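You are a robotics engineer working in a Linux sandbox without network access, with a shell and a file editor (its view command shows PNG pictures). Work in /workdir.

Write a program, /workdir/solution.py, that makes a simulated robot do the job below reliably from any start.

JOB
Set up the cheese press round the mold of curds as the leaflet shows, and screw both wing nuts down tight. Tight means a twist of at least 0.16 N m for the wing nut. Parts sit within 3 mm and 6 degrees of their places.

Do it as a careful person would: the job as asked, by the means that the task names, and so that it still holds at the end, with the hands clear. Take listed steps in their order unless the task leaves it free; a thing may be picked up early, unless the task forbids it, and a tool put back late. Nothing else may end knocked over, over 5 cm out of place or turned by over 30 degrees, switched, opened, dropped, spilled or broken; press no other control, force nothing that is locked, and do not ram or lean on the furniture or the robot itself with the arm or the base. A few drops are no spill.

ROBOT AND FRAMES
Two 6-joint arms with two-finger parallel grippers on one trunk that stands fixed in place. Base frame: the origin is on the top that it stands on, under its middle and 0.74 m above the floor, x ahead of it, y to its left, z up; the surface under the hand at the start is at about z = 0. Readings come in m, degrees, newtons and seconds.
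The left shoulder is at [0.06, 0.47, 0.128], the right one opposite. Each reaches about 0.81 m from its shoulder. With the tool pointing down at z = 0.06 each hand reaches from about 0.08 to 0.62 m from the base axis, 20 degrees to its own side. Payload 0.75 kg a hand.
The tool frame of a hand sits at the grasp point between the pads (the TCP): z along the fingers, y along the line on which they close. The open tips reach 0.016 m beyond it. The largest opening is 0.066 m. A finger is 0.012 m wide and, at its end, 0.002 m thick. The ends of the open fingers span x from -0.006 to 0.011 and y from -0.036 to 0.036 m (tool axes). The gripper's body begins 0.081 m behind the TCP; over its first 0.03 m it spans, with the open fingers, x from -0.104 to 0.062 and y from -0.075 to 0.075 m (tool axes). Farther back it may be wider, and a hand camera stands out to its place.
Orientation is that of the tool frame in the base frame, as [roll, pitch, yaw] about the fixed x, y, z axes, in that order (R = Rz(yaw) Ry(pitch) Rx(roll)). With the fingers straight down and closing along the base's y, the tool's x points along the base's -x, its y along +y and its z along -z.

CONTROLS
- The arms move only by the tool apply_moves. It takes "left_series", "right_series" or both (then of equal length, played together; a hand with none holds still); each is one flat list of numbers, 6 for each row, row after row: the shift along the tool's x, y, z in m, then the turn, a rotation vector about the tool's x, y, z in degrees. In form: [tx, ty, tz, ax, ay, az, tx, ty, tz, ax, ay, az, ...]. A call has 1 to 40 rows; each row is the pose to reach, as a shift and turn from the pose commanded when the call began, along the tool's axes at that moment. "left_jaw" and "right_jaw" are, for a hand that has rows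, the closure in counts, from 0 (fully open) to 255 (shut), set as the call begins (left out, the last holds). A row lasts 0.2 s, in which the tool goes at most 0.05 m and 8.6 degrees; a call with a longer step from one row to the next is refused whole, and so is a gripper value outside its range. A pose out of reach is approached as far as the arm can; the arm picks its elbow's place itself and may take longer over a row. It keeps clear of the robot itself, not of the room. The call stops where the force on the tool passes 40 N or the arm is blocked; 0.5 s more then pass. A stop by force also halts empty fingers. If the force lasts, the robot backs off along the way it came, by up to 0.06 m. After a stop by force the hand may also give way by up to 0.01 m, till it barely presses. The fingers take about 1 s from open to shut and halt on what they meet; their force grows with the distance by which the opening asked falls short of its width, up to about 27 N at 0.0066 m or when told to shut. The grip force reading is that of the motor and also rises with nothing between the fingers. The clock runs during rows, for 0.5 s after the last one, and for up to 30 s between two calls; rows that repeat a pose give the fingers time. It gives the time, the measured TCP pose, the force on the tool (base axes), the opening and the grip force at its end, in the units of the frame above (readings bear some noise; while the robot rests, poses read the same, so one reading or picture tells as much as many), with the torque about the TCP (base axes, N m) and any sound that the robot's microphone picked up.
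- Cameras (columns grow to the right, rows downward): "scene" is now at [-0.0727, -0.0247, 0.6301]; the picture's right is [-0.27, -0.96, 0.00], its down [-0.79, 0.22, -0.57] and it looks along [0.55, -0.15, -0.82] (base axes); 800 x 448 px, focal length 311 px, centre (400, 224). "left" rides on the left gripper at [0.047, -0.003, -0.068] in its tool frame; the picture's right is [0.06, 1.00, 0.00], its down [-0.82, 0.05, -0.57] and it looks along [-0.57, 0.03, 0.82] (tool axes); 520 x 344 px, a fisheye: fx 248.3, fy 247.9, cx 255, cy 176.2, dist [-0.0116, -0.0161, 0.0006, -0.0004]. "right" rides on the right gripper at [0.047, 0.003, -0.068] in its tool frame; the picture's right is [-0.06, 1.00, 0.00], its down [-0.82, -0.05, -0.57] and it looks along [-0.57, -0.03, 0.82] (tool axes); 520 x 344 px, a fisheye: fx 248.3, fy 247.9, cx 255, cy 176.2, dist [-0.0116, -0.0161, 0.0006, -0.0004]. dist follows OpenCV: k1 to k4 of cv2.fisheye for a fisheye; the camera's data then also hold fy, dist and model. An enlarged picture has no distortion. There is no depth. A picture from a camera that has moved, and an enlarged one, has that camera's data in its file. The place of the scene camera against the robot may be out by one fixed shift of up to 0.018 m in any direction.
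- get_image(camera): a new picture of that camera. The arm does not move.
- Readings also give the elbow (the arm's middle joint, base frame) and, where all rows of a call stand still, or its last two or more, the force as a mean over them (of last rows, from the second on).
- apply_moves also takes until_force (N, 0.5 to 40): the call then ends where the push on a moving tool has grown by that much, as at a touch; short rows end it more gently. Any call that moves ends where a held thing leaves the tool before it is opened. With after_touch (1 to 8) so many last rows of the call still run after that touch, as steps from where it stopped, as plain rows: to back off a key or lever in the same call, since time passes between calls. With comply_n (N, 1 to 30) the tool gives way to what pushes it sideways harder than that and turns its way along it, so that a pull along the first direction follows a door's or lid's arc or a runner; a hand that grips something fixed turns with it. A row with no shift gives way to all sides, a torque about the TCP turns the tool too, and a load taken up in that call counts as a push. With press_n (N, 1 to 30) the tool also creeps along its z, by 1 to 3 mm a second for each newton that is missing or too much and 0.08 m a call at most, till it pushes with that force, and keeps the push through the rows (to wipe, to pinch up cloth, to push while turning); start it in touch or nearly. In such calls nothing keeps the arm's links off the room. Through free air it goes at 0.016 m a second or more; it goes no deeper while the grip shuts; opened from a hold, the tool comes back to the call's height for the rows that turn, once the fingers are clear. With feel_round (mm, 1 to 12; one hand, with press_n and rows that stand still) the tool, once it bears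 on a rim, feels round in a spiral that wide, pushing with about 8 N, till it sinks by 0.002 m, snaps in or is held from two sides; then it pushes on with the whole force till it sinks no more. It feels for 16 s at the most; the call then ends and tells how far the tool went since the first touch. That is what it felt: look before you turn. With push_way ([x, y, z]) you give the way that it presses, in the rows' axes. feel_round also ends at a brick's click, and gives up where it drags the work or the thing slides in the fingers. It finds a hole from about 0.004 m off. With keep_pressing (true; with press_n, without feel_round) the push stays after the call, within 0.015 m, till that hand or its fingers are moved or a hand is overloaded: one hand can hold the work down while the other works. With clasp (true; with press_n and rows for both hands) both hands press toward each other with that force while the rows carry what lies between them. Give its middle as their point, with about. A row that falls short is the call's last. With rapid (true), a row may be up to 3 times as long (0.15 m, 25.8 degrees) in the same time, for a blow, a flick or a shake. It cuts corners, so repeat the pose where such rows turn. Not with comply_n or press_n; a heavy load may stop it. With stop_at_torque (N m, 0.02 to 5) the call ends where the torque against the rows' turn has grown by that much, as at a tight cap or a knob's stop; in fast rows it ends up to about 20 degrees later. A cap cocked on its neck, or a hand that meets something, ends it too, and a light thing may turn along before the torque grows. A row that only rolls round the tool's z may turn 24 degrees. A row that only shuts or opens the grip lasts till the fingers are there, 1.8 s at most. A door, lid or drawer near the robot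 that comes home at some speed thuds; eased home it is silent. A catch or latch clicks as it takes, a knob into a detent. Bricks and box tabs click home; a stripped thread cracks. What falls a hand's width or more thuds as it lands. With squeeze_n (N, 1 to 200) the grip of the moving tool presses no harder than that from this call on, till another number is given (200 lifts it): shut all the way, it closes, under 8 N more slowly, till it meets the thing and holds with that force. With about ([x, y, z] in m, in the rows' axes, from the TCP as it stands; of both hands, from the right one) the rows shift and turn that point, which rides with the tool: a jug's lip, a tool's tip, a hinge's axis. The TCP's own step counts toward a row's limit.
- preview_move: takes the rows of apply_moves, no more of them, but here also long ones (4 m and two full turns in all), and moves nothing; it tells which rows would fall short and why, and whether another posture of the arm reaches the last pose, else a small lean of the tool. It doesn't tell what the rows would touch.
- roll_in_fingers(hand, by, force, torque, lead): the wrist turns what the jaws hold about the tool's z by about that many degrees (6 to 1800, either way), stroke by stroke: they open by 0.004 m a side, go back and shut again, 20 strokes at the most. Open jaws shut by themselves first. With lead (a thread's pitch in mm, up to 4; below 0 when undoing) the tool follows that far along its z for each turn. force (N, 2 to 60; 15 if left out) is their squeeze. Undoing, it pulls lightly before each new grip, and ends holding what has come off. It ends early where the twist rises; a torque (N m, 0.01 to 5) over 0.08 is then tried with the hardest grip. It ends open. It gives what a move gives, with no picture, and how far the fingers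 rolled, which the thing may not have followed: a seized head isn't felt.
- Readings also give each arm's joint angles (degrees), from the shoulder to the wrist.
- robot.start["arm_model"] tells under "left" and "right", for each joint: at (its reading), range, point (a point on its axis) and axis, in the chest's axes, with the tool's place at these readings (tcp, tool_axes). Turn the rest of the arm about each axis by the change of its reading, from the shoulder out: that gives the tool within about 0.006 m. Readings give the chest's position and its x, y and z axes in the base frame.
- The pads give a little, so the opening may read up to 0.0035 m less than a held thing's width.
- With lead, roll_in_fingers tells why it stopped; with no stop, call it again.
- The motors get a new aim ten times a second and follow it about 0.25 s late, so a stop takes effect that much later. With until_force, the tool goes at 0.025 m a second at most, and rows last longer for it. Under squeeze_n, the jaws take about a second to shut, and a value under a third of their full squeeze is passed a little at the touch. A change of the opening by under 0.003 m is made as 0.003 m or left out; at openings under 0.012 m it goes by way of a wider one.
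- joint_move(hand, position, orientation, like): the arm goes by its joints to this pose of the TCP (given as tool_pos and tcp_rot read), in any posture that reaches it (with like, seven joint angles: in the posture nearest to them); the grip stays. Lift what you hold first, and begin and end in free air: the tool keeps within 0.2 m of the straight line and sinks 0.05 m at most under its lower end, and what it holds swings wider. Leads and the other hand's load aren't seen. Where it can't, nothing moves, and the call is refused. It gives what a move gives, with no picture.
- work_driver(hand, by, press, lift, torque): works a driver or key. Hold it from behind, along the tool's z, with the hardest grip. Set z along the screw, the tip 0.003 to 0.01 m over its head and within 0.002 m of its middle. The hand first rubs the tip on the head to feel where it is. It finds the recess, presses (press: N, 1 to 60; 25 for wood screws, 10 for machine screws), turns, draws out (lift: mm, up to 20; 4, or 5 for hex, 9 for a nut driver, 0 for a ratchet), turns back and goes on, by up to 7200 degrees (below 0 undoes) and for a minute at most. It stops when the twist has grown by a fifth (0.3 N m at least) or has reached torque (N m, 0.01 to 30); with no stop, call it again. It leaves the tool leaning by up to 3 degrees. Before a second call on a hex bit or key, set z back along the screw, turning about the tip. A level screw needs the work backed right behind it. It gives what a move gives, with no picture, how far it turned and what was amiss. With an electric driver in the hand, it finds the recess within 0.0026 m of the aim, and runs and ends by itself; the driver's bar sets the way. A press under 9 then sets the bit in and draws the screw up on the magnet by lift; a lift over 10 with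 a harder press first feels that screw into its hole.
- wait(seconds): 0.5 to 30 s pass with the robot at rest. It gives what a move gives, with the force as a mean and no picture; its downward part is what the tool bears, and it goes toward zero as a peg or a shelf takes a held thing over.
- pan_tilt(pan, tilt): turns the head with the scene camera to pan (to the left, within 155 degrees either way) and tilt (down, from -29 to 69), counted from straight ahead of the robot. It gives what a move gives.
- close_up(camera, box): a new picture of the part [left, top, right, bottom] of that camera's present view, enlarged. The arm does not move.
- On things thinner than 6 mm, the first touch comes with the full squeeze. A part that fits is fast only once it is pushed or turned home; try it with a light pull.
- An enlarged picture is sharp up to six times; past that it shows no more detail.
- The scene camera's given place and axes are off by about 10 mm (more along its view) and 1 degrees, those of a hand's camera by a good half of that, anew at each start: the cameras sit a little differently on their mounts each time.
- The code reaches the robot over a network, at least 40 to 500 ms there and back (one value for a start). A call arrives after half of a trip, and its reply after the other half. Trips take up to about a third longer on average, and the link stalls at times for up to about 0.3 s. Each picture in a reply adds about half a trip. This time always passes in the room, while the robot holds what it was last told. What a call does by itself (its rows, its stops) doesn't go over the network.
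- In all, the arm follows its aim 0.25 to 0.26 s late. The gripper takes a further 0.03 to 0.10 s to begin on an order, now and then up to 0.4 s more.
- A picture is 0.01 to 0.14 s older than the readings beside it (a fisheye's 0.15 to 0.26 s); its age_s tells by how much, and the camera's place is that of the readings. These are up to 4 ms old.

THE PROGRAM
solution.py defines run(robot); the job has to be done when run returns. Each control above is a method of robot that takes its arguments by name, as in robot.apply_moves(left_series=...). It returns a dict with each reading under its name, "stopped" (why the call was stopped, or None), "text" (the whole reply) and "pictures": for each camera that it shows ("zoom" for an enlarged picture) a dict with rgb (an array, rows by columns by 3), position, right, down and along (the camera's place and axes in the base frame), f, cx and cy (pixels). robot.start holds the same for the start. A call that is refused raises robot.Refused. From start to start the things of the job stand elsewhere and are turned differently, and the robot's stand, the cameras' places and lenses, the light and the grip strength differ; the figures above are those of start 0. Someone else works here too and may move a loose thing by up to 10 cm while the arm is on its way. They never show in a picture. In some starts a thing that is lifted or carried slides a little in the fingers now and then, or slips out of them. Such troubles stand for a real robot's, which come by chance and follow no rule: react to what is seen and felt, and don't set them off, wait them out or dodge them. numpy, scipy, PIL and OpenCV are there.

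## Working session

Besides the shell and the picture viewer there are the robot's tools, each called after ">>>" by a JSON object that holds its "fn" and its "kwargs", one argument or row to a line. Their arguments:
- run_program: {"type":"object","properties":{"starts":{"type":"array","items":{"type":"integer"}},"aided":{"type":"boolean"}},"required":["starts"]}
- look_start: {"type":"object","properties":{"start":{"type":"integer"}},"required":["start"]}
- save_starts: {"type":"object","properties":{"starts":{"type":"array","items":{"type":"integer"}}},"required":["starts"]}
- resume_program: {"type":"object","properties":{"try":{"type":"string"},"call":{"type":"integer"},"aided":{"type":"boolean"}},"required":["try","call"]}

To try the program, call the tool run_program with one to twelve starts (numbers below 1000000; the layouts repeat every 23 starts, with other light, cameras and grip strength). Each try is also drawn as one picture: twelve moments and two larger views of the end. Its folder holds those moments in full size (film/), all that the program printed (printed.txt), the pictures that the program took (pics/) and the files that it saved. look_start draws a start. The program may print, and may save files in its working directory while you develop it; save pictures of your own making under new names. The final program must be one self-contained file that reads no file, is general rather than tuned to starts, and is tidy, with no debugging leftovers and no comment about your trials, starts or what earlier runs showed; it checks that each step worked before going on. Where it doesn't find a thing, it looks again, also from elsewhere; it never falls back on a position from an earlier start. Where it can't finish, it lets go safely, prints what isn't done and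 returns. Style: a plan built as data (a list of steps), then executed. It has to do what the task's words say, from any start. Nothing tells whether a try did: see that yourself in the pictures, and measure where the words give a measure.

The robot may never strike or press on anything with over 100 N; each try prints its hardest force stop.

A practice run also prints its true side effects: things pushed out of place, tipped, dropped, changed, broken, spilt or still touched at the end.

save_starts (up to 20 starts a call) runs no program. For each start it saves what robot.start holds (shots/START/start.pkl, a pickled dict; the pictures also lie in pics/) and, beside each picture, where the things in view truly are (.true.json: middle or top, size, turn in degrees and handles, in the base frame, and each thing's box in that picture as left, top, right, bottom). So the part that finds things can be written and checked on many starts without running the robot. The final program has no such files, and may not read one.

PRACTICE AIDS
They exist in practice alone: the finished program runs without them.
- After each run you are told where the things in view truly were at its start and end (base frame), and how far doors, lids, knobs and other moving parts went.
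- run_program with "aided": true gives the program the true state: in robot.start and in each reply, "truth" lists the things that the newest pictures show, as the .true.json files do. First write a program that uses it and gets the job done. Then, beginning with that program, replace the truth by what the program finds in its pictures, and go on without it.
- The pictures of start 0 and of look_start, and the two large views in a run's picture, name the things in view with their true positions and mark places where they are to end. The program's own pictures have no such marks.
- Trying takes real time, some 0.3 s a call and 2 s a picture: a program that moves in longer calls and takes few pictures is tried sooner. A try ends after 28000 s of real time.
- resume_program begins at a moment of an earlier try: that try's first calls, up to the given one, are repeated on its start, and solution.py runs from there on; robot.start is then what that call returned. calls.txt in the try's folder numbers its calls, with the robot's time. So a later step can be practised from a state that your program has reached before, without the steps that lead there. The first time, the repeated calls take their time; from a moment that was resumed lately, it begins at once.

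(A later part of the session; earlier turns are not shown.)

```bash
cd /workdir; cat src/f_fit.py src/f_search.py src/g_calibrate.py
```

```text
# ---------------------------------------------------------------- fitting shapes to pictures

def settle(T, spread, gather, reaches):
    """Moves a pose till its points lie on what is seen of them; returns it with its information matrix.

    The pose is known beforehand to within spread, along and about its own axes. gather(T, reach)
    lists what is seen within reach as (view, points, pixels, normals, weights).
    """
    basis = np.kron(np.eye(2), T[:3, :3])
    origin, prior = T, basis @ np.diag(1 / np.square(spread)) @ basis.T
    for reach in reaches:
        sightings = [(view, carry(inverse(T), points), *rest) for view, points, *rest in gather(T, reach)]
        for softness in (0.8, 0.5, 0.3, 0.3):
            information, pull = prior.copy(), prior @ difference(T, origin)
            for view, points, pixels, normals, weights in sightings:
                points = carry(T, points)
                seen = view.project(points)
                misses = ((seen - pixels) * normals).sum(-1)
                slopes = np.stack([((view.project(points + 1e-5 * way) - seen) * normals).sum(-1) / 1e-5
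                                   for way in np.eye(3)], -1)
                slopes = np.concatenate([slopes, np.cross(points - T[:3, 3], slopes)], -1)
                scale = view.scale(T[:3, 3])
                weights = weights / (1 + (misses / max(softness * reach * scale, 0.8)) ** 2) ** 2
                weights = weights / (1 + (scale * max(0.3 * MM, 0.3 * reach)) ** 2)
                information += slopes.T @ (slopes * weights[:, None])
                pull += slopes.T @ (misses * weights)
            T = nudged(T, -np.linalg.solve(information, pull))
    return T, information


def edge_sightings(body, view, reach, others=()):
    """The edges that a picture shows within reach of a body's outline."""
    scale = view.scale(body.centre)
    others = [other for other in (*others, *view.screens) if other.solids is not body.solids]
    points, tangents = body.outline(view.eye, max(4 / scale, np.linalg.norm(body.half) / 25), others)
    shown = view.shows(points, 4)
    if not shown.any():
        return []
    pixels, normals, contrast = view.edges(points[shown], tangents[shown], max(reach * scale, 1.5))
    return [(view, points[shown], pixels, normals, np.clip(contrast / 0.06 - 0.2, 0, 1))]


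def fitted(body, views, spread, reaches, others=(), pivot=None):
    """The body, moved till its outline lies on the edges in the pictures.

    The spread (mm and degrees) holds for the pivot, a pose that moves with the body. Reaches are in mm.
    """
    pivot = shift(*body.centre) if pivot is None else pivot
    fixed = inverse(pivot) @ body.T

    def gather(T, reach):
        return [sighting for view in views for sighting in edge_sightings(body.at(T @ fixed), view, reach, others)]
    return body.at(settle(pivot, spread * UNITS, gather, millimetres(*reaches))[0] @ fixed)


def edge_support(body, view, others=()):
    """The share of a body's outline that the picture bears out."""
    for _, points, pixels, _, weights in edge_sightings(body, view, 1.2 * MM, others):
        misses = np.linalg.norm(view.project(points) - pixels, axis=1)
        return np.mean(weights * np.exp(-(misses / (1 + 0.5 * MM * view.scale(body.centre))) ** 2))
    return 0.0


# ---------------------------------------------------------------- searching pictures for shapes

def above(value, width):
    return 0.5 + 0.5 * np.tanh(value / width)


def tinted(rgb, white, tint):
    """How well each pixel has a tint, as a number from 0 to 1."""
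    r, g, b = np.moveaxis(np.log((rgb + 8) / (white + 8)), -1, 0)
    red, yellow = r - g, g - b
    return {
        'blue': lambda: above(-0.1 - red, 0.04),
        'yellow': lambda: above(yellow - 0.65, 0.15),
        'brown': lambda: above(red - 0.6 * yellow - 0.13, 0.05) * above(0.8 - yellow, 0.1),
        'wood': lambda: above(yellow - 1.25 * red - 0.1, 0.06) * above(0.7 - yellow, 0.1) * above(red - 0.02, 0.04),
        'black': lambda: above(-1.0 - g, 0.25) * above(0.3 - yellow, 0.1),
        'plain': lambda: above(0.13 - red, 0.04) * above(red + 0.12, 0.04),
    }[tint]().astype(np.float32)


def edge_field(rgb):
    """Two pictures that hold the strength and twice the direction of the edges."""
    scaled = np.log(rgb + 25)
    down, right = np.gradient(blurred(scaled, 0.6), axis=(0, 1))
    field = np.stack([(down ** 2 - right ** 2).sum(-1), 2 * (down * right).sum(-1)], -1)
    return blurred(field / (np.linalg.norm(field, axis=-1, keepdims=True) + 0.06 ** 2), 0.7)


def stencil(body, view, cell, half):
    """What edge_field and a tint would show of a body on the level of its centre, half cells round it."""
    def flat(points):
        return (view.on_level(view.project(points), body.centre[2]) - body.centre)[:, :2] / cell + half

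    points, tangents = body.outline(view.eye, 1.5 * cell)
    along = unit(flat(points + 0.1 * MM * tangents) - flat(points))
    edges = np.zeros((2 * half + 1, 2 * half + 1, 2))
    np.add.at(edges, tuple(np.clip(np.round(flat(points)), 0, 2 * half).astype(int).T),
              np.stack([along[:, 1] ** 2 - along[:, 0] ** 2, -2 * along[:, 0] * along[:, 1]], -1))
    inside = np.zeros(edges.shape[:2], np.uint8)
    for rim in body.rims:
        cv2.fillConvexPoly(inside, cv2.convexHull(np.round(flat(carry(body.T, rim))[:, ::-1]).astype(np.int32)), 1)
    around = cv2.dilate(inside, np.ones((7, 7))) - inside
    return np.dstack([edges / len(points), 0.5 * (inside / inside.sum() - around / around.sum())]).astype(np.float32)


def search(shape, turns, view, middle, radius, tint=None):
    """For each turn of a shape, the two places near a point where the picture shows it best, as (merit, body)."""
    size = np.linalg.norm(shape.half)
    cell = np.clip(size / 24, 0.9 * MM, 2.6 * MM)
    half = int(1.3 * size / cell) + 4
    steps = np.arange(-2 * (half + int(radius / cell)), 2 * (half + int(radius / cell)) + 1) * cell / 2
    rgb = blurred(view.from_above(shift(*middle), steps, steps), 0.8)[::2, ::2]
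    features = np.dstack([edge_field(rgb), tint(rgb) if tint else 0 * rgb[..., 0]]).astype(np.float32)
    found = []
    for T in turns:
        body = shape.at(shift(*middle) @ T @ shift(*-shape.middle))
        match = cv2.matchTemplate(features, stencil(body, view, cell, half), cv2.TM_CCORR)
        for _ in range(2):
            row, column = np.unravel_index(match.argmax(), match.shape)
            offset = (np.array([row, column]) - len(match) // 2) * cell
            found.append((match[row, column], body.at(shift(*offset) @ body.T)))
            cv2.circle(match, (int(column), int(row)), int(size / cell), 0, -1)
    return found


def crossing(eyes, points):
    """The point that is nearest to the lines from the eyes through the points."""
    rays = unit(np.array(points) - eyes)
    aside = np.eye(3) - rays[:, :, None] * rays[:, None]
    return np.linalg.solve(aside.sum(0), np.einsum('nij,nj->i', aside, eyes))


def recognised(kind, views, guess, others):
    """The part as pictures from several sides show it near a guess, and how well they bear it out."""
    def judged(body):
        body = fitted(body, views, [4, 4, 4, 12, 12, 12], (3, 2, 1.5, 1, 1), others)
        return np.mean([edge_support(body, view, others) for view in views]), body

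    finds = zip(*(search(kind.shape, kind.usual + kind.odd, view, guess.centre, 0.02)[::2] for view in views))
    starts = [guess]
    for find in sorted(finds, key=lambda find: -sum(merit for merit, _ in find))[:6]:
        centres = [body.centre for _, body in find]
        body = find[0][1]
        starts.append(body.at(shift(*crossing([view.eye for view in views], centres) - body.centre) @ body.T))
    return judged(max(map(judged, starts), key=lambda pair: pair[0])[1])


# ---------------------------------------------------------------- calibration

GRAIN = 0.8 * MM
ARM_SPREAD = np.array([15 * MM, 15 * MM, 2 * MM, 0.25 * DEG, 0.25 * DEG, 0]
                      + [3 * DEG] * 6 + [8 * MM] * 3 + [0.7 * DEG] * 3)


def find_slab(view):
    """The pose of the press: its slab is the rectangle with less colour than the table round it."""
    xs, ys = np.arange(-0.35, 0.35, 2 * MM), np.arange(-0.45, 0.45, 2 * MM)
    best = []
    for yaw in np.arange(-30, 31, 3) * DEG:
        T = shift(0.33, 0, SLAB[2]) @ turn('z', yaw)
        rgb = view.from_above(T, xs, ys)
        pale = np.log(rgb.min(-1) + 10) - 0.7 * np.log(rgb.max(-1) + 10)
        rows, columns = np.round(SLAB[:2] / (2 * MM)).astype(int)
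        inside = cv2.blur(pale, (columns, rows))
        sides = [np.roll(cv2.blur(pale, size), way * offset, axis) for way in (-1, 1)
                 for size, offset, axis in (((columns, 8), rows // 2 + 12, 0), ((8, rows), columns // 2 + 6, 1))]
        merit = inside - 0.5 * np.max(sides, 0) - 0.5 * np.mean(sides, 0)
        merit *= (np.abs(xs[:, None]) < 0.13) & (np.abs(ys) < 0.2)
        i, j = np.unravel_index(merit.argmax(), merit.shape)
        best.append((merit[i, j], T @ shift(xs[i], ys[j], -SLAB[2])))
    return max(best, key=lambda found: found[0])[1]


def marble_sightings(T, marble, view, reach):
    """Where a picture shows patches of the slab's veins, which marble holds as seen from above."""
    top, border, half = T @ shift(z=SLAB[2]), int(reach / GRAIN) + 2, 18 if reach > 5 * MM else 11
    xs, ys = ((np.arange(-border, count + border) - count // 2) * GRAIN for count in marble.shape)
    seen = view.from_above(top, xs, ys).mean(-1)
    points, found = [], []
    for i, j in itertools.product(*(np.arange(half, count - half, 20) for count in marble.shape)):
        patch = marble[i - half:i + half + 1, j - half:j + half + 1]
        window = seen[i - half:i + half + 1 + 2 * border, j - half:j + half + 1 + 2 * border]
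        match = cv2.matchTemplate(window, patch, cv2.TM_CCOEFF_NORMED)
        a, b = np.unravel_index(match.argmax(), match.shape)
        if match[a, b] > 0.7 and 0 < min(a, b) and max(a, b) < 2 * border:
            points.append([xs[i + border], ys[j + border], 0])
            found.append([xs[i + a] + GRAIN * peak(*match[a - 1:a + 2, b]),
                          ys[j + b] + GRAIN * peak(*match[a, b - 1:b + 2]), 0])
    if len(points) < 6:
        raise Setback('the hand camera does not see the slab')
    points, pixels = carry(top, points), view.project(carry(top, found))
    return [(view, points, pixels, np.tile(normal, (len(points), 1)), np.full(len(points), 4.0))
            for normal in np.eye(2)]


def camera_by_press(view, press, marble):
    """The true pose of a hand's camera, and the matrix that weighs the press's misplacement as seen by it."""
    def gather(T, reach):
        edges = edge_sightings(PRESS.at(T), view, reach) if reach < 2 * MM else []
        return marble_sightings(T, marble, view, max(reach, 2 * MM)) + edges
    T, information = settle(press, [0.03] * 3 + [0.1] * 3, gather, np.array([45, 15, 4, 2, 1, 1]) * MM)
    spread = inverse(information) + np.diag([0.2 * MM] * 3 + [0.05 * DEG] * 3) ** 2
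    return press @ inverse(T) @ view.T, np.linalg.cholesky(inverse(spread)).T


def with_errors(arm, errors):
    """An arm's linkage and its camera's mount, given the errors of its shoulder, joints and mount."""
    linkage = Linkage(nudged(arm.given.shoulder, errors[:6]), arm.links, errors[6:12])
    return linkage, arm.given_mount @ nudged(np.eye(4), errors[12:])


def camera_model(arm, q, errors):
    linkage, mount = with_errors(arm, errors)
    return linkage.forward(q) @ mount


def telling_poses(arm, press, obstacles, count):
    """Joint angles from which the hand's camera sees the slab, chosen to tell the arm's errors apart."""
    q = viewpoints(arm, carry(press, SLAB[2] * UP), 0.25, obstacles, 0.05, np.random.default_rng(0))
    plain = inverse(camera_model(arm, q, 0 * ARM_SPREAD))
    slopes = np.stack([difference(inverse(press) @ camera_model(arm, q, errors) @ plain @ press, np.eye(4))
                       for errors in np.diag(ARM_SPREAD / 100)], -1) * 100
    slopes = slopes / np.array([0.3 * MM] * 3 + [0.1 * DEG] * 3)[:, None]
    gains, information, chosen = np.swapaxes(slopes, 1, 2) @ slopes, np.eye(len(ARM_SPREAD)), []
    for _ in range(count):
        chosen.append(np.linalg.slogdet(information + gains)[1].argmax())
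        information = information + gains[chosen[-1]]
        gains[chosen[-1]] = 0
    return sorted(q[chosen], key=lambda angles: angles[5] * arm.outward)


def adjust_arm(arm, press, sights):
    """Sets an arm's errors so as to explain its sights of the press. Returns what is left unexplained."""
    q, cameras, weights = (np.array(column) for column in zip(*sights))

    def misses(scaled):
        misplaced = difference(camera_model(arm, q, scaled * ARM_SPREAD) @ inverse(cameras) @ press, press)
        return np.concatenate([scaled, np.einsum('nij,nj->ni', weights, misplaced).ravel()])

    result = least_squares(misses, least_squares(misses, 0 * ARM_SPREAD).x, loss='soft_l1', f_scale=2)
    linkage, arm.mount = with_errors(arm, result.x * ARM_SPREAD)
    arm.shoulder, arm.offsets = linkage.shoulder, linkage.offsets
    return np.median(np.abs(result.fun))
```

```bash
cd /workdir; cat src/h_bench.py src/i_handle.py src/k_plan.py
```

```text
# ---------------------------------------------------------------- the bench

class Bench:
    """The robot and what it knows of the table."""

    def __init__(self, robot):
        self.robot = robot
        self.arms = [Arm(robot, 'left'), Arm(robot, 'right')]
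        self.chance = np.random.default_rng(0)
        self.overview = self.press = self.marble = self.white = None
        self.boards = []
        self.loose = {name: [] for name in KINDS}
        self.mounted = {}

    def things(self, *ignored):
        """The press, the boards and the parts."""
        bodies = [PRESS.at(self.press), *self.boards, *self.mounted.values(), *sum(self.loose.values(), [])]
        return [body for body in bodies if body not in ignored]

    def obstacles(self, *ignored):
        room = [TABLE if self.boards else TABLE.at(shift(z=0.08)), STAND]
        return room if self.press is None else room + [LEAFLET.at(self.press), *self.things(*ignored)]

    def level(self, point):
        """The height of the table, or of the board, under a point."""
        probe = np.array([[*point[:2], BOARD_TOP / 2]])
        return BOARD_TOP * any(board.distance(probe)[0] < 0 for board in self.boards)

    def travel(self, arm, goal, margin=0.015, allowed=None):
        balls = hand_balls(arm.gap, arm.load)
        for corner in route(arm, goal, balls, self.obstacles(), margin, allowed):
            stopped = follow(arm, corner)
            if stopped:
                raise Setback(f'the {arm.side} arm was stopped: {stopped}')

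    def park(self, *arms):
        for arm in arms:
            home = shift(0.27, 0.56 * arm.outward, 0.3) @ turn('y', np.pi)
            if np.linalg.norm(arm.T[:3, 3] - home[:3, 3]) > 0.03:
                self.travel(arm, arm.solve(home), 0.025)

    def look(self, points):
        """An enlarged picture from the scene camera of the part of its view that holds the points."""
        box = framed(self.overview.project(points).reshape(-1, 2), np.zeros(2), self.overview.size, [130, 73])
        return View(self.robot.close_up(camera='scene', box=box)['pictures']['zoom'], self.overview.T)

    def find_press(self):
        for arm in self.arms:
            high = shift(z=max(0.28 - arm.T[2, 3], 0.0)) @ arm.T
            if arm.leeway(arm.solve(high)) > 0:
                follow(arm, arm.solve(high))
            self.park(arm)
        self.robot.pan_tilt(pan=0, tilt=55)
        picture = self.robot.get_image(camera='scene')['pictures']['scene']
        self.overview = View(picture, camera_pose(picture))
        press = PRESS.at(find_slab(self.overview))
        view = self.look(surroundings(press, 0.02))
        press = fitted(press, [view], [30, 30, 15, 1.5, 1.5, 5], (12, 8, 5, 3, 2, 1, 1), pivot=press.T)
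        self.press = shift(*press.T[:2, 3]) @ turn('z', heading(press.T))
        view.T = self.overview.T = self.press @ inverse(press.T) @ view.T
        xs, ys = (np.arange(-count, count + 1) * GRAIN for count in (SLAB[:2] / 2 / GRAIN).astype(int) - 4)
        top = view.from_above(self.press @ shift(z=SLAB[2]), xs, ys)
        self.marble, self.white = top.mean(-1), np.median(top, (0, 1))

    def calibrate(self):
        self.find_press()
        for arm in self.arms:
            sights = []
            for q in telling_poses(arm, self.press, self.obstacles(), 10):
                self.travel(arm, q, 0.03)
                view = arm.look(carry(self.press, corners((-0.1, 0.1), (-0.14, 0.14), [SLAB[2]])))
                try:
                    sights.append((arm.q, *camera_by_press(view, self.press, self.marble)))
                except Setback:
                    continue
                adjust_arm(arm, self.press, sights)
            self.park(arm)

    def tint(self, name):
        return lambda rgb: tinted(rgb, self.white, name)

    def find_boards(self, views):
        boards = []
        for side, view in views.items():
            yaws = list(turn('z', np.arange(-44, 45, 2) * DEG))
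            found = search(BOARD, yaws, view, np.array([0.34, 0.3 * side, BOARD_TOP / 2]), 0.15, self.tint('blue'))
            board = fitted(max(found, key=lambda pair: pair[0])[1], [view], [5, 5, 0.01, 0.01, 0.01, 2], (5, 3, 2, 1))
            boards += [board] + [PEGS.at(board.T)] * (side < 0)
        self.boards = boards

    def scan(self, kind, views):
        """The places on the table where the scene camera may be showing a kind of part, likeliest first."""
        taken = [STAND, LEAFLET.at(self.press), *self.things(*self.boards)]
        found, tint, steps = [], self.tint(kind.tint), np.arange(-0.056, 0.057, 4 * MM)
        for x, y in itertools.product(np.arange(0.11, 0.6, 0.11), np.arange(-0.605, 0.61, 0.11)):
            view, middle = views[np.sign(y)], np.array([x, y, BOARD_TOP / 2 + kind.shape.middle[2]])
            places = middle + np.array(corners(steps, steps, [0]))
            places = places[blurred(tint(view.from_above(shift(*middle), steps, steps)), 1).ravel() > 0.45]
            if len(places) and not hidden(places, view.eye, taken[1:], 2 * MM).all():
                found += [(*pair, view) for pair in search(kind.shape, kind.usual, view, middle, 0.06, tint)]
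        for merit, body, view in sorted(found, key=lambda find: -find[0]):
            height = body.centre[2] - body.skin(0.01)[:, 2].min() + self.level(body.centre)
            centre = view.on_level(view.project(body.centre), height)
            if merit > 0.35 and min(other.distance(centre[None])[0] for other in taken) > 0.9 * body.half.min():
                body = fitted(body.at(shift(*centre - body.centre) @ body.T), [view], [3, 3, 0.5, 3, 3, 5], (3, 2, 1))
                taken.append(body)
                yield body

    def survey(self):
        """Finds the boards and the loose parts with the scene camera."""
        self.park(*self.arms)
        views = {side: self.look(np.array(corners((0.05, 0.62), (0, 0.65 * side), (0, 0.05)))) for side in (1, -1)}
        self.find_boards(views)
        self.loose = {name: [] for name in KINDS}
        for name, kind in KINDS.items():
            missing = kind.count - sum(body.solids is kind.shape.solids for body in self.mounted.values())
            self.loose[name] = list(itertools.islice(self.scan(kind, views), missing))

    def views_of(self, arm, body):
        """Two pictures of a body from the hand's camera, taken from different sides."""
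        size, others = np.linalg.norm(body.half), self.things(body)
        q = viewpoints(arm, body.centre, 0.15 + size, self.obstacles(), 0.025, self.chance)
        if len(q) < 10:
            raise Setback(f'the {arm.side} hand cannot look there')
        q = q[:150]
        eyes = (arm.forward(q) @ arm.mount)[:, :3, 3]
        points = body.skin(size / 2)
        points = points[np.linspace(0, len(points) - 1, 16).astype(int)]
        screened = hidden(np.tile(points, (len(q), 1)), np.repeat(eyes, len(points), 0), others, -MM)
        rays = unit(eyes - body.centre)
        merit = rays[:, 2] - 2 * screened.reshape(len(q), -1).mean(1)
        views = []
        for _ in range(2):
            best = (merit - 0.15 * np.linalg.norm((q - arm.q) * JOINT_COST, axis=1)).argmax()
            self.travel(arm, q[best], 0.02)
            views.append(arm.look(surroundings(body, 0.02)))
            merit += 2 * np.minimum(np.linalg.norm(rays - rays[best], axis=1), 0.75)
        return views

    def inspect(self, kind, guess):
        """Measures a part with the camera of the nearer hand."""
        arm = min(self.arms, key=lambda arm: np.linalg.norm((arm.shoulder[:3, 3] + arm.T[:3, 3] / 4
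                                                             - 1.25 * guess.centre)[:2]))
        self.park(*(other for other in self.arms if other is not arm))
        support, body = recognised(kind, self.views_of(arm, guess), guess, self.things(guess))
        if support < 0.4:
            raise Setback('the part is not where it was expected')
        return body

    def forget(self, body):
        self.loose = {name: [other for other in bodies if other is not body] for name, bodies in self.loose.items()}

    def without(self, body):
        bench = copy.copy(self)
        bench.forget(body)
        return bench


# ---------------------------------------------------------------- choosing grips

STANDOFF = 0.04
Move = collections.namedtuple('Move', 'cost arm grip body goal rise')


def strain(arm, tools, rise):
    """The cost of tool poses that are come to from a rise above: it grows with the lean and near the limits."""
    leeway = np.minimum(arm.leeway(arm.solve(tools)), arm.leeway(arm.solve(shift(z=rise) @ tools)))
    lean = np.arccos(np.clip(-tools[..., 2, 2], -1, 1))
    cost = (lean / (40 * DEG)) ** 2 + np.maximum(1 - leeway / (20 * DEG), 0) ** 2
    return np.where((leeway > 5 * DEG) & (lean < 62 * DEG), cost, np.inf)


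def crowding(arm, tools, rise, grip, floors, obstacles):
    """The cost of having the open hand near other things at these tool poses and on the way down to them."""
    balls = hand_balls(grip.opening)
    balls[:, 3] += 4 * MM * (balls[:, 3] > 0)
    q = arm.solve(shift(z=np.array([0, 0.1, 0.3, 0.6, 1]) * rise)[:, None] @ tools)
    below, beside = clearance(arm, q[0], balls, floors), clearance(arm, q, balls, obstacles).min(0)
    cost = np.exp(-below / (1.5 * MM)) + 4 * np.exp(-beside / (4 * MM))
    return np.where((below > 0.8 * MM) & (beside > 1.5 * MM), cost, np.inf)


def best_move(bench, kind, grips, body, goals, rise):
    """The arm and the grip that best take a part to one of the goals, or None."""
    if not len(goals):
        return None
    floors = [TABLE, *(board for board in bench.boards if board.solids is BOARD.solids)]
    obstacles = [thing for thing in bench.obstacles(body) if thing not in floors]
    ends = [(body.T @ np.array(kind.symmetries), STANDOFF), (np.array(goals), rise)]
    holds = np.array([grip.T for grip in grips])[:, None]
    options, best = [], Move(np.inf, *[None] * 5)
    for arm in bench.arms:
        strains = [strain(arm, poses @ holds, height) for poses, height in ends]
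        options += [(grip.cost + a.min() + b.min(), arm, grip, (a, b)) for grip, a, b in zip(grips, *strains)]
    for least, arm, grip, strains in sorted(options, key=lambda option: option[0]):
        if least + 0.4 >= best.cost:
            break
        costs = []
        for (poses, height), cost in zip(ends, strains):
            open_ = np.isfinite(cost)
            cost[open_] += crowding(arm, poses[open_] @ grip.T, height, grip, floors, obstacles)
            costs.append(cost)
            if cost.min() == np.inf:
                break
        else:
            starts, stops = (np.nan_to_num(arm.solve(poses @ grip.T)) for poses, _ in ends)
            total = (grip.cost + costs[0][:, None] + costs[1] + 0.1 * np.linalg.norm(starts[:, None] - stops, axis=-1)
                     + 0.03 * np.linalg.norm(starts - arm.q, axis=-1)[:, None])
            i, j = np.unravel_index(total.argmin(), total.shape)
            if total[i, j] < best.cost:
                best = Move(total[i, j], arm, grip, body.at(ends[0][0][i]), ends[1][0][j], rise)
    return best if best.arm else None


# ---------------------------------------------------------------- taking and putting

def shown(arm, body, spread, reaches, others, pivot=None):
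    """A body as the hand's camera shows it now, and how well the picture bears it out."""
    view = arm.look(surroundings(body, 0.01))
    body = fitted(body, [view], spread, reaches, others, pivot)
    return body, edge_support(body, view, others)


def check_load(bench, arm):
    """Measures how the load sits in the fingers."""
    body, support = shown(arm, arm.carried()[0], [3, 1, 3, 4, 8, 3], (4, 3, 2, 1, 1), bench.things(), arm.T)
    if support < 0.35:
        raise Setback('the part is not seen in the fingers')
    arm.load = body.at(inverse(arm.T) @ body.T)


def level_with(arm):
    """A test that tool poses keep the load within a small tilt of how it is now."""
    up = arm.T[2, :3]
    return lambda tools: tools[..., 2, :3] @ up > np.cos(14 * DEG)


def take(bench, move, guess):
    """Grips a part that has been measured and lifts it."""
    arm, grip, body = move.arm, move.grip, move.body
    tool, tips = body.T @ grip.T, np.array([[0, 0, TIP]])
    bench.park(*(other for other in bench.arms if other is not arm))
    arm.set_gap(grip.opening)
    bench.travel(arm, arm.solve(shift(z=STANDOFF) @ tool))
    for height, tolerance in ((STANDOFF, 3 * MM), (0, 1.3 * MM)):
        align(arm, shift(z=height) @ tool, tips, tolerance)
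        seen, support = shown(arm, body, [2, 2, 1, 3, 3, 3], (3, 2, 1), bench.things(guess))
        if support < 0.35 or np.linalg.norm(seen.centre - body.centre) > 3 * MM:
            slide(arm, shift(z=STANDOFF) @ tool)
            raise Setback('the part has been moved')
    arm.set_gap(0)
    bench.forget(guess)
    arm.load = body.at(inverse(arm.T) @ body.T)
    slide(arm, shift(z=STANDOFF) @ arm.T, 6 * MM)
    if abs(arm.gap - grip.width + 1.5 * MM) > 4.5 * MM:
        raise Setback('the fingers missed the part')
    check_load(bench, arm)


def lower(arm, level):
    """Lowers the load till it rests or has passed a level. Returns how far above that level it is."""
    def height():
        return (arm.T @ arm.load.T)[2, 3] - level

    behind = 0.0
    while height() > -2 * MM and behind < 2.5 * MM:
        step = min(10 * MM, height() + 4 * MM)
        missing = -slide(arm, shift(z=-step) @ arm.T, 3 * MM)[2]
        behind = behind + missing if missing > 1.2 * MM else 0.0
    return height()


def let_go(arm, move):
    """Opens the fingers and lifts the hand clear. Returns the part where it was left."""
    body = arm.carried()[0]
    arm.set_gap(move.grip.opening)
    arm.load = None
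    slide(arm, shift(z=max(move.rise, STANDOFF)) @ arm.T)
    return body


def put(bench, move, give):
    """Carries the load over its goal and lowers it there; give is how much higher or lower it may come to rest."""
    arm = move.arm

    def tool(height):
        return shift(z=height) @ move.goal @ inverse(arm.load.T)

    brimful = arm.load.solids is MOLD.solids
    bench.travel(arm, arm.solve(tool(move.rise)), 0.012, level_with(arm) if brimful else None)
    for attempt in range(5):
        align(arm, tool(move.rise), np.zeros((1, 3)), 3 * MM)
        check_load(bench, arm)
        aside = shift(*bench.chance.normal(0, 0.4 * MM * attempt, 2))
        align(arm, aside @ tool(move.rise - 0.011), surroundings(arm.load, 0)[::2] , 1.0 * MM)
        if lower(arm, move.goal[2, 3] - give) < 2 * give + 2.5 * MM:
            return let_go(arm, move)
    raise Setback('the part does not go into its place')


# ---------------------------------------------------------------- the steps

Step = collections.namedtuple('Step', 'name kind base height rod give', defaults=(None, 0.0))
STAGE = np.array([0.14, 0.0])


def seat(bench, step):
    """Where a part is to rest, and the rise above it from which it comes down."""
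    base = bench.mounted[step.base] if step.base else BOARD.at(bench.press)
    level = base.T[2, 3] + step.height
    place = base.T if step.rod is None else bench.press @ shift(y=step.rod * ROD_SIDE)
    guide = ROD_TOP if step.rod is not None else max(base.skin(0.02)[:, 2].max(), level + 0.012)
    return shift(*place[:2, 3], level) @ turn('z', heading(bench.press) + np.pi / 2), guide - level + 0.015


def rests(bench, body, attitudes):
    """Poses in which a part may be laid down, at a free spot that both hands reach."""
    poses = []
    for y in (0, -0.04, 0.04, -0.08, 0.08):
        for T in attitudes:
            laid = body.at(shift(*STAGE + [0, y]) @ T @ shift(*-body.middle))
            laid = laid.at(shift(z=-laid.skin(2 * MM)[:, 2].min()) @ laid.T)
            if min(thing.distance(laid.skin(0.01)).min() for thing in (STAND, *bench.things(body))) > 0.012:
                poses.append(laid.T)
        if len(poses) >= len(attitudes):
            break
    return poses


def standing_up(bench, kind, body):
    return best_move(bench, kind, kind.grips, body, rests(bench, body, turns([0], 15)), 0.025)


def laying_down(bench, kind, body):
    """The move that lays a part on its side so that it is best stood up from there."""
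    options = []
    for goal in rests(bench, body, turns([90], 45))[:8]:
        first = best_move(bench, kind, kind.grips, body, [goal], 0.025)
        second = first and standing_up(bench.without(body), kind, body.at(goal))
        if second:
            options.append((first.cost + second.cost, first))
    return min(options, key=lambda option: option[0], default=(0, None))[1]


def next_move(bench, step, body):
    """The move that brings a part to its seat, or else the one that lays it down better."""
    kind = KINDS[step.kind]
    goal, rise = seat(bench, step)
    upright = [grip for grip in kind.grips if -grip.T[2, 2] > np.cos((1 if step.kind == 'nut' else 31) * DEG)]
    move = best_move(bench, kind, upright, body, goal @ np.array(TWO_WAYS if step.kind == 'bar' else ROUND), rise)
    if move:
        return move, True
    move = standing_up(bench, kind, body) or laying_down(bench, kind, body)
    if move:
        return move, False
    raise Setback('no grip is free')


def mount(bench, step):
    """Puts one part in its place."""
    kind = KINDS[step.kind]
    guess = bench.loose[step.kind][0]
    for _ in range(5):
        body = bench.inspect(kind, guess)
        bench.forget(guess)
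        bench.loose[step.kind].insert(0, body)
        move, final = next_move(bench, step, body)
        take(bench, move, body)
        guess = put(bench, move, step.give if final else 0.0)
        if final:
            bench.mounted[step.name] = guess
            bench.mounted[step.name] = bench.inspect(kind, guess)
            return
        bench.loose[step.kind].insert(0, guess)


PLAN = [
    Step('drip pan', 'pan', None, SLAB[2]),
    Step('mold', 'mold', 'drip pan', 2 * MM),
    Step('follower', 'follower', 'mold', 50 * MM, give=12 * MM),
    Step('pusher', 'pusher', 'follower', 10 * MM),
    Step('cross bar', 'bar', 'pusher', 50 * MM, 0),
    Step('right collar', 'collar', 'cross bar', 20 * MM, -1),
    Step('left collar', 'collar', 'cross bar', 20 * MM, 1),
    Step('right wing nut', 'nut', 'right collar', 20 * MM, -1, 5 * MM),
    Step('left wing nut', 'nut', 'left collar', 20 * MM, 1, 5 * MM),
]
```

```bash
cd /workdir; for f in build.py aid.py trace.py rec.py e6.py lib.py data.py servo4.py t21.py; do echo "### $f"; cat dev/$f; done; ls runs/015_start4 | head -30
```

```text
### build.py
import sys,glob
def source(): return ''.join(open(f).read() for f in sorted(glob.glob('/workdir/src/*.py')))
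if __name__=='__main__':
    s=source()
    if len(sys.argv)>1:
        s=s.replace('def run(robot)','def main(robot)')+open('/workdir/dev/rec.py').read()
        for f in sys.argv[1:]:
            if f!='rec': s+='\n'+open(f).read()
    open('/workdir/solution.py','w').write(s); compile(s,'solution.py','exec'); print(len(s.splitlines()),'lines')
### aid.py
U6=np.array([MM]*3+[DEG]*3)
def truth_of(b,r=None):
    r=r or b.robot.get_image(camera='scene')
    return r['truth']
def frame_of(b):
    cy=round(b.press[1,3]/0.05)*0.05
    return b.press@shift(-0.305,-cy)
def keep(views,name='views.pkl'):
    pickle.dump([(tag,dict(rgb=v.raw,f=v.f,cx=v.centre[0]+.5,cy=v.centre[1]+.5),v.T,hand) for tag,v,hand in views],open(name,'wb'))
_vi=View.__init__
def _init(s,p,T,*a): _vi(s,p,T,*a); s.raw=np.asarray(p['rgb'],np.uint8)
View.__init__=_init
### trace.py

# ---- dev tracing
import os
_T=dict(n=0,views=[],b=None,F=None)
def _calls(): return len(_T['b'].robot.log)-1 if _T['b'] else 0
def _say(*a): print(f'[{_calls()}]',*a,flush=True)
def _kind(body): return next((k for k,v in KINDS.items() if v.shape.solids is body.solids),'?')
def _truth(body):
    for n,k,r in _T['b'].robot.log[::-1][:3]:
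        if r.get('truth'):
            c=[carry(frame_of(_T['b']),t['centre'])-body.centre for t in r['truth'] if _kind(body) in t['name']]
            if c: return 'err '+str(-min(c,key=np.linalg.norm)/MM)
    return ''
def _pic(tag,view,bodies,others=()):
    im=view.raw.copy()
    for b,col in [(b,(0,255,0)) for b in bodies]:
        P,_=b.outline(view.eye,7/view.scale(b.centre),[o for o in (*others,*view.screens) if o.solids is not b.solids])
        for u in view.project(P):
            if abs(u).max()<5000: cv2.circle(im,tuple(np.round(u*16).astype(int).tolist()),14,col,-1,cv2.LINE_AA,4)
    _T['n']+=1; cv2.imwrite(f"v{_T['n']:03d}_{_calls()}_{tag}.jpg",im[...,::-1])
def _pk(b): return (_kind(b) if _kind(b)!='?' else next((k for k in('PRESS','BOARD','PEGS') if globals()[k].solids is b.solids),'fingers'),b.T,b.half)
def _keep(tag,views,body,others,**k):
    _T['views'].append(dict(tag=tag,call=_calls(),body=_pk(body),others=[_pk(o) for o in others],truth=_T['b'].robot.log[-1][2].get('truth'),F=frame_of(_T['b']),
        views=[(dict(jpg=cv2.imencode('.jpg',v.raw,[1,97])[1],f=v.f,cx=v.centre[0]+.5,cy=v.centre[1]+.5),v.T,[_pk(o) for o in v.screens]) for v in views],**k))
def _wrap(holder,name):
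    def deco(f):
        old=holder[name] if isinstance(holder,dict) else getattr(holder,name)
        new=lambda *a,**k:f(old,*a,**k)
        holder.__setitem__(name,new) if isinstance(holder,dict) else setattr(holder,name,new)
    return deco
G=globals()
@_wrap(Bench,'__init__')
def _(old,s,r): _T['b']=s; old(s,r)
@_wrap(Arm,'look')
def _(old,s,p): _T['view']=old(s,p); return _T['view']
@_wrap(Setback,'__init__')
def _(old,s,*a): old(s,*a); _say('SETBACK',*a)
@_wrap(Bench,'survey')
def _(old,s,*a,**k):
    t=_time.process_time(); r=old(s,*a,**k); _say('survey',round(_time.process_time()-t),'s',{k:[(b.centre/MM).round().astype(int).tolist() for b in v] for k,v in s.loose.items() if v}); return r
@_wrap(G,'recognised')
def _(old,kind,views,guess,others):
    s,b=old(kind,views,guess,others); _say(' seen',_kind(b),f'{s:.2f}',b.centre/MM,f'tilt {tilt(b.T)/DEG:.1f} roll {np.arcsin(b.T[2,0])/DEG:.0f}',_truth(b))
    for v in views: _pic('seen_'+_kind(b),v,[b],others)
    _keep('seen',views,guess,others,result=b.T); return s,b
@_wrap(G,'shown')
def _(old,arm,body,spread,reaches,others,pivot=None):
    b,s=old(arm,body,spread,reaches,others,pivot); P=arm.T
    _say('  shown',_kind(b),f'{s:.2f}',difference(inverse(P)@b.T@inverse(body.T)@P,np.eye(4))/UNITS,f'gap {arm.gap/MM:.1f}',_truth(b))
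    _pic('shown_'+_kind(b),_T['view'],[b],others); _keep('shown',[_T['view']],body,others,result=b.T,tool=P,held=bool(arm.load)); return b,s
@_wrap(G,'best_move')
def _(old,bench,kind,grips,body,goals,rise):
    t=_time.process_time(); m=old(bench,kind,grips,body,goals,rise); t=round(_time.process_time()-t,1)
    if not m: _say(' no move',t); return m
    ln=lambda T:round(np.arccos(-T[2,2])/DEG)
    _say(' move',m.arm.side,f'cost {m.cost:.2f} width {m.grip.width/MM:.0f} open {m.grip.opening/MM:.0f} gripcost {m.grip.cost} lean',ln(m.body.T@m.grip.T),ln(m.goal@m.grip.T),'to',m.goal[:3,3]/MM,round(tilt(m.goal)/DEG),t,'s'); return m
@_wrap(G,'lower')
def _(old,arm,level,*a):
    p=(arm.T@arm.load.T)[:3,3]; h=old(arm,level,*a); _say('  lowered',p/MM,'->',(arm.T@arm.load.T)[:3,3]/MM,f'left {h/MM:.1f}'); return h
@_wrap(G,'align')
def _(old,arm,T,points,tol,*a):
    c=_calls(); r=old(arm,T,points,tol,*a)
    if _calls()-c>2: _say('  align',_calls()-c,'calls',difference(arm.T,T)/UNITS)
    return r
@_wrap(G,'mount')
def _(old,bench,step,*a,**k):
    _say('STEP',step.name)
    state=dict(calls=_calls(),chance=bench.chance.bit_generator.state,press=bench.press,marble=bench.marble,white=bench.white,over=bench.overview.T,boards=[_pk(b) for b in bench.boards],
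        loose={k:[b.T for b in v] for k,v in bench.loose.items()},mounted={k:_pk(b) for k,b in bench.mounted.items()},
        arms=[{k:v for k,v in a.__dict__.items() if k in('shoulder','offsets','mount','given_mount','play')} for a in bench.arms])
    _T.setdefault('states',{})[step.name]=state
    return old(bench,step,*a,**k)
@_wrap(Rec,'save')
def _(old,s):
    old(s); pickle.dump(_T['views'],open('views.pkl','wb')); pickle.dump(_T.get('states'),open('states.pkl','wb')); print('cpu',round(_time.process_time()))
### rec.py


# ---- dev recorder
import pickle, time as _time, traceback
class Rec:
    def __init__(s, robot):
        s._r = robot; s.start = robot.start; s.Refused = robot.Refused; s.log = [('start', {}, robot.start)]
    def __getattr__(s, name):
        def f(**kw):
            try:
                r = getattr(s._r, name)(**kw)
            except s.Refused as e:
                s.log.append((name, kw, {'refused': str(e)})); raise
            s.log.append((name, kw, r)); return r
        return f
    def save(s):
        out = []
        for n, k, r in s.log:
            r = dict(r)
            r['pictures'] = {c: {**p, 'rgb': cv2.imencode('.jpg', np.asarray(p['rgb']), [1, 96])[1] if False else None} for c, p in r.get('pictures', {}).items()}
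            out.append((n, k, r))
        pickle.dump(out, open('log.pkl', 'wb'))
def run(robot):
    np.set_printoptions(precision=2, suppress=True, linewidth=170)
    rec = Rec(robot)
    try:
        main(rec)
    except Exception:
        print(traceback.format_exc())
    finally:
        rec.save()
### e6.py
def main(robot):
    b=Bench(robot); b.calibrate(); b.survey()
    for step in PLAN: mount(b,step)
    b.park(*b.arms)
### lib.py
import sys,pickle,json,glob,time
sys.path.insert(0,'/workdir/dev')
import build
exec(compile(build.source(),'/workdir/dev/_src.py','exec'))
open('/workdir/dev/_src.py','w').write(build.source())
from PIL import Image
from mont import mont
np.set_printoptions(precision=2,suppress=True,linewidth=170)
U6=np.array([MM]*3+[DEG]*3)
class Fake:
    """kinematic stand-in"""
    class Refused(Exception): pass
    def __init__(s,n):
        s.start=pickle.load(open(f'/workdir/shots/{n}/start.pkl','rb')); s.r=dict(s.start); s.calls=0
    def apply_moves(s,**k):
        s.calls+=1
        for h in('left','right'):
            if h+'_series' in k:
                r=np.array(k[h+'_series'][-6:]); R=Rotation.from_euler('xyz',s.r[h+'_tcp_rot'],degrees=True)
                s.r[h+'_tool_pos']=s.r[h+'_tool_pos']+R.apply(r[:3]); s.r[h+'_tcp_rot']=(R*Rotation.from_rotvec(r[3:],degrees=True)).as_euler('xyz',degrees=True)
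        return dict(s.r)
def pic(f):
    p=json.load(open(f[:-4]+'.json')); p['rgb']=np.array(Image.open(f).convert('RGB')); return p
def draw(view,bodies,others=(),k=1,col=(0,255,0),sp=3):
    im=cv2.resize(np.clip(view.rgb,0,255).astype(np.uint8),None,fx=k,fy=k,interpolation=cv2.INTER_CUBIC)
    for b in bodies:
        P,_=b.outline(view.eye,sp/view.scale(b.centre),[o for o in others if o is not b])
        for u in (view.project(P)+0.5)*k-0.5:
            if abs(u).max()<5000: cv2.circle(im,tuple(np.round(u*16).astype(int).tolist()),10,col,-1,cv2.LINE_AA,4)
    return im
### data.py
from lib import *
def load(n):
    V=pickle.load(open(f'/workdir/runs/{"012" if n<10 else "013"}_start{n}/views.pkl','rb'))
    _,tr,F,press=V[0][0]
    return dict(truth=tr,F=F,press=press,over=View(V[0][1],V[0][2]),left=View(V[1][1],V[1][2]),right=View(V[2][1],V[2][2]),parts=[(v[0][1],v[0][2],View(v[1],v[2])) for v in V[3:]])
def u8(v): return np.clip(v.rgb,0,255).astype(np.uint8)
B={'pan':PAN,'mold':MOLD,'follower':FOLLOWER,'pusher':PUSHER,'bar':BAR,'collar':COLLAR,'nut':NUT}
def kind_of(t): return [k for k in B if k in t['name']][0]
def true_body(t,F,sg=1):
    b=B[kind_of(t)]
    R=turn('z',t['yaw']*DEG)@turn('x',sg*t['tilt']*DEG)
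    return b.at(F@pose(position=t['centre'])@R@pose(position=-b.middle))
def unpk(p):
    k,T,half=p
    if k in KINDS: return KINDS[k].shape.at(T)
    if k!='fingers': return globals()[k].at(T)
    return fingers(max(2*(half[1]-.03),0)).at(T)
def unview(v):
    p,T,sc=v; p=dict(p); p['rgb']=cv2.imdecode(p['jpg'],1); return View(p,T,[unpk(s) for s in sc])
def records(run): return pickle.load(open(f'/workdir/runs/{run}/views.pkl','rb'))
def truth_near(r,name,centre):
    c=[t for t in r['truth'] or [] if name in t['name']]
    return min(c,key=lambda t:np.linalg.norm(carry(r['F'],t['centre'])-centre)) if c else None
### servo4.py
from servo3 import S,errs
from lib import *
def kal(s,r=.15,q0=.04,q1=.03,s0=.01,s1=.1,thr=.15,P1=.35,show=False):
    lead=np.zeros(6); x=np.tile([0.,1.],(6,1)); P=np.tile(np.diag([DEG**2,P1**2]),(6,1,1)); E=[]; gap=.066
    for o in s:
        b=o['band']; da=wrapped(o['da']); dq=o['q']-o['q0']
        if abs(o['gap']-gap)>.004: P[:,0,0]+=(np.array([0,.5,.5,.1,.3,0])*DEG)**2
        gap=o['gap']
        if np.abs(da).max()<1e-5: continue
        c=lead+da-x[:,0]; e=dq-(c-np.clip(c,-b*x[:,1],b*x[:,1]))
        if o['size']<0.03 and np.abs(da).max()<10*DEG and abs(o['F'][2])<9: E.append(np.r_[e@o['J']/MM,e/DEG])
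        lead=lead+da-dq; size=np.linalg.norm(da)
        P=P+np.diag([q0*DEG+q1*size,s0+s1*size])**2
        off=lead-x[:,0]; moved=np.abs(dq)>thr*DEG
        d=np.where(moved,np.sign(dq),np.sign(off)); use=(moved|(np.abs(off)>b*x[:,1]))&(abs(o['F'][2])<9)
        H=np.stack([np.ones(6),d*b],-1)*use[:,None]; PH=np.einsum('nij,nj->ni',P,H)
        K=PH/((PH*H).sum(1)+(r*DEG)**2)[:,None]
        x=x+K*(lead-(H*x).sum(1))[:,None]; P=P-K[:,:,None]*PH[:,None]; x[:,1]=np.clip(x[:,1],.3,2.5)
        lead=lead-x[:,0]; x[:,0]=0
        if show: print(o['i'],x[:,1],lead/DEG)
    return np.array(E)
print('----')
for run,side,s in S:
    if len(errs(s,1,1))<8: continue
    print(run,side,np.sqrt((errs(s,1,1)**2).mean(0)))
    for k in (dict(),dict(r=.25),dict(q0=.08),dict(q0=.02),dict(q1=.01),dict(q1=.06),dict(s1=.03),dict(s1=.3),dict(s0=.03),dict(thr=.1),dict(thr=.25)):
        print('  ',np.sqrt((kal(s,**k)**2).mean(0)),k)
### t21.py
# offline planning test: which moves would be made
from data import *
from t16 import white_of
import os
def bench_for(n):
    d=load(n); b=Bench(Fake(n)); b.press=d['press']; b.white=white_of(d); b.park=lambda *a:None
    b.look=lambda P: d['left' if P[:,1].mean()>0 else 'right']
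    f=f'/tmp/sv{n}.pkl'
    if not os.path.exists(f):
        b.survey(); pickle.dump(([x.T for x in b.boards],{k:[x.T for x in v] for k,v in b.loose.items()}),open(f,'wb'))
    Bs,L=pickle.load(open(f,'rb')); b.boards=[s.at(T) for s,T in zip((BOARD,BOARD,PEGS),Bs)]; b.loose={k:[KINDS[k].shape.at(T) for T in v] for k,v in L.items()}
    for a in b.arms: a.shoulder=d['F']@a.shoulder
    return b,d
if __name__=='__main__':
  for n in map(int,sys.argv[1:]):
    b,d=bench_for(n); out=[]; t0=time.time()
    ln=lambda T:round(np.arccos(-T[2,2])/DEG)
    for st in PLAN:
        body=b.loose[st.kind][0]; s=st.kind[:3]+':'
        low=min(th.distance(body.skin(.002)).min() for th in (TABLE,*b.boards))
        if low<0: b.forget(body); body=body.at(shift(z=-low)@body.T); b.loose[st.kind].insert(0,body)
        for i in range(4):
            try: m,fin=next_move(b,st,body)
            except Setback: s+='FAIL'; break
            s+=f"{m.arm.side[0].upper()}{ln(m.body.T@m.grip.T)}/{ln(m.goal@m.grip.T)}{'h' if abs(m.grip.width-.013)<1e-4 else ''}({m.cost:.1f})"
            b.forget(body); body=body.at(m.goal)
            if fin: break
            b.loose[st.kind].insert(0,body)
        b.forget(body); b.mounted[st.name]=body.at(seat(b,st)[0]); out.append(s)
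    print(n,' '.join(out),round(time.time()-t0),'s',flush=True)
calls.txt
film
film.png
log.pkl
pics
printed.txt
solution.py
states.pkl
v001_70_seen_pan.jpg
v002_70_seen_pan.jpg
v003_74_shown_pan.jpg
v004_77_shown_pan.jpg
v005_80_shown_pan.jpg
v006_84_shown_pan.jpg
v007_95_seen_pan.jpg
v008_95_seen_pan.jpg
v009_99_seen_mold.jpg
v010_99_seen_mold.jpg
v011_102_shown_mold.jpg
v012_105_shown_mold.jpg
v013_108_shown_mold.jpg
v014_113_shown_mold.jpg
v015_125_shown_mold.jpg
v016_137_shown_mold.jpg
v017_144_shown_mold.jpg
v018_156_shown_mold.jpg
views.pkl
```

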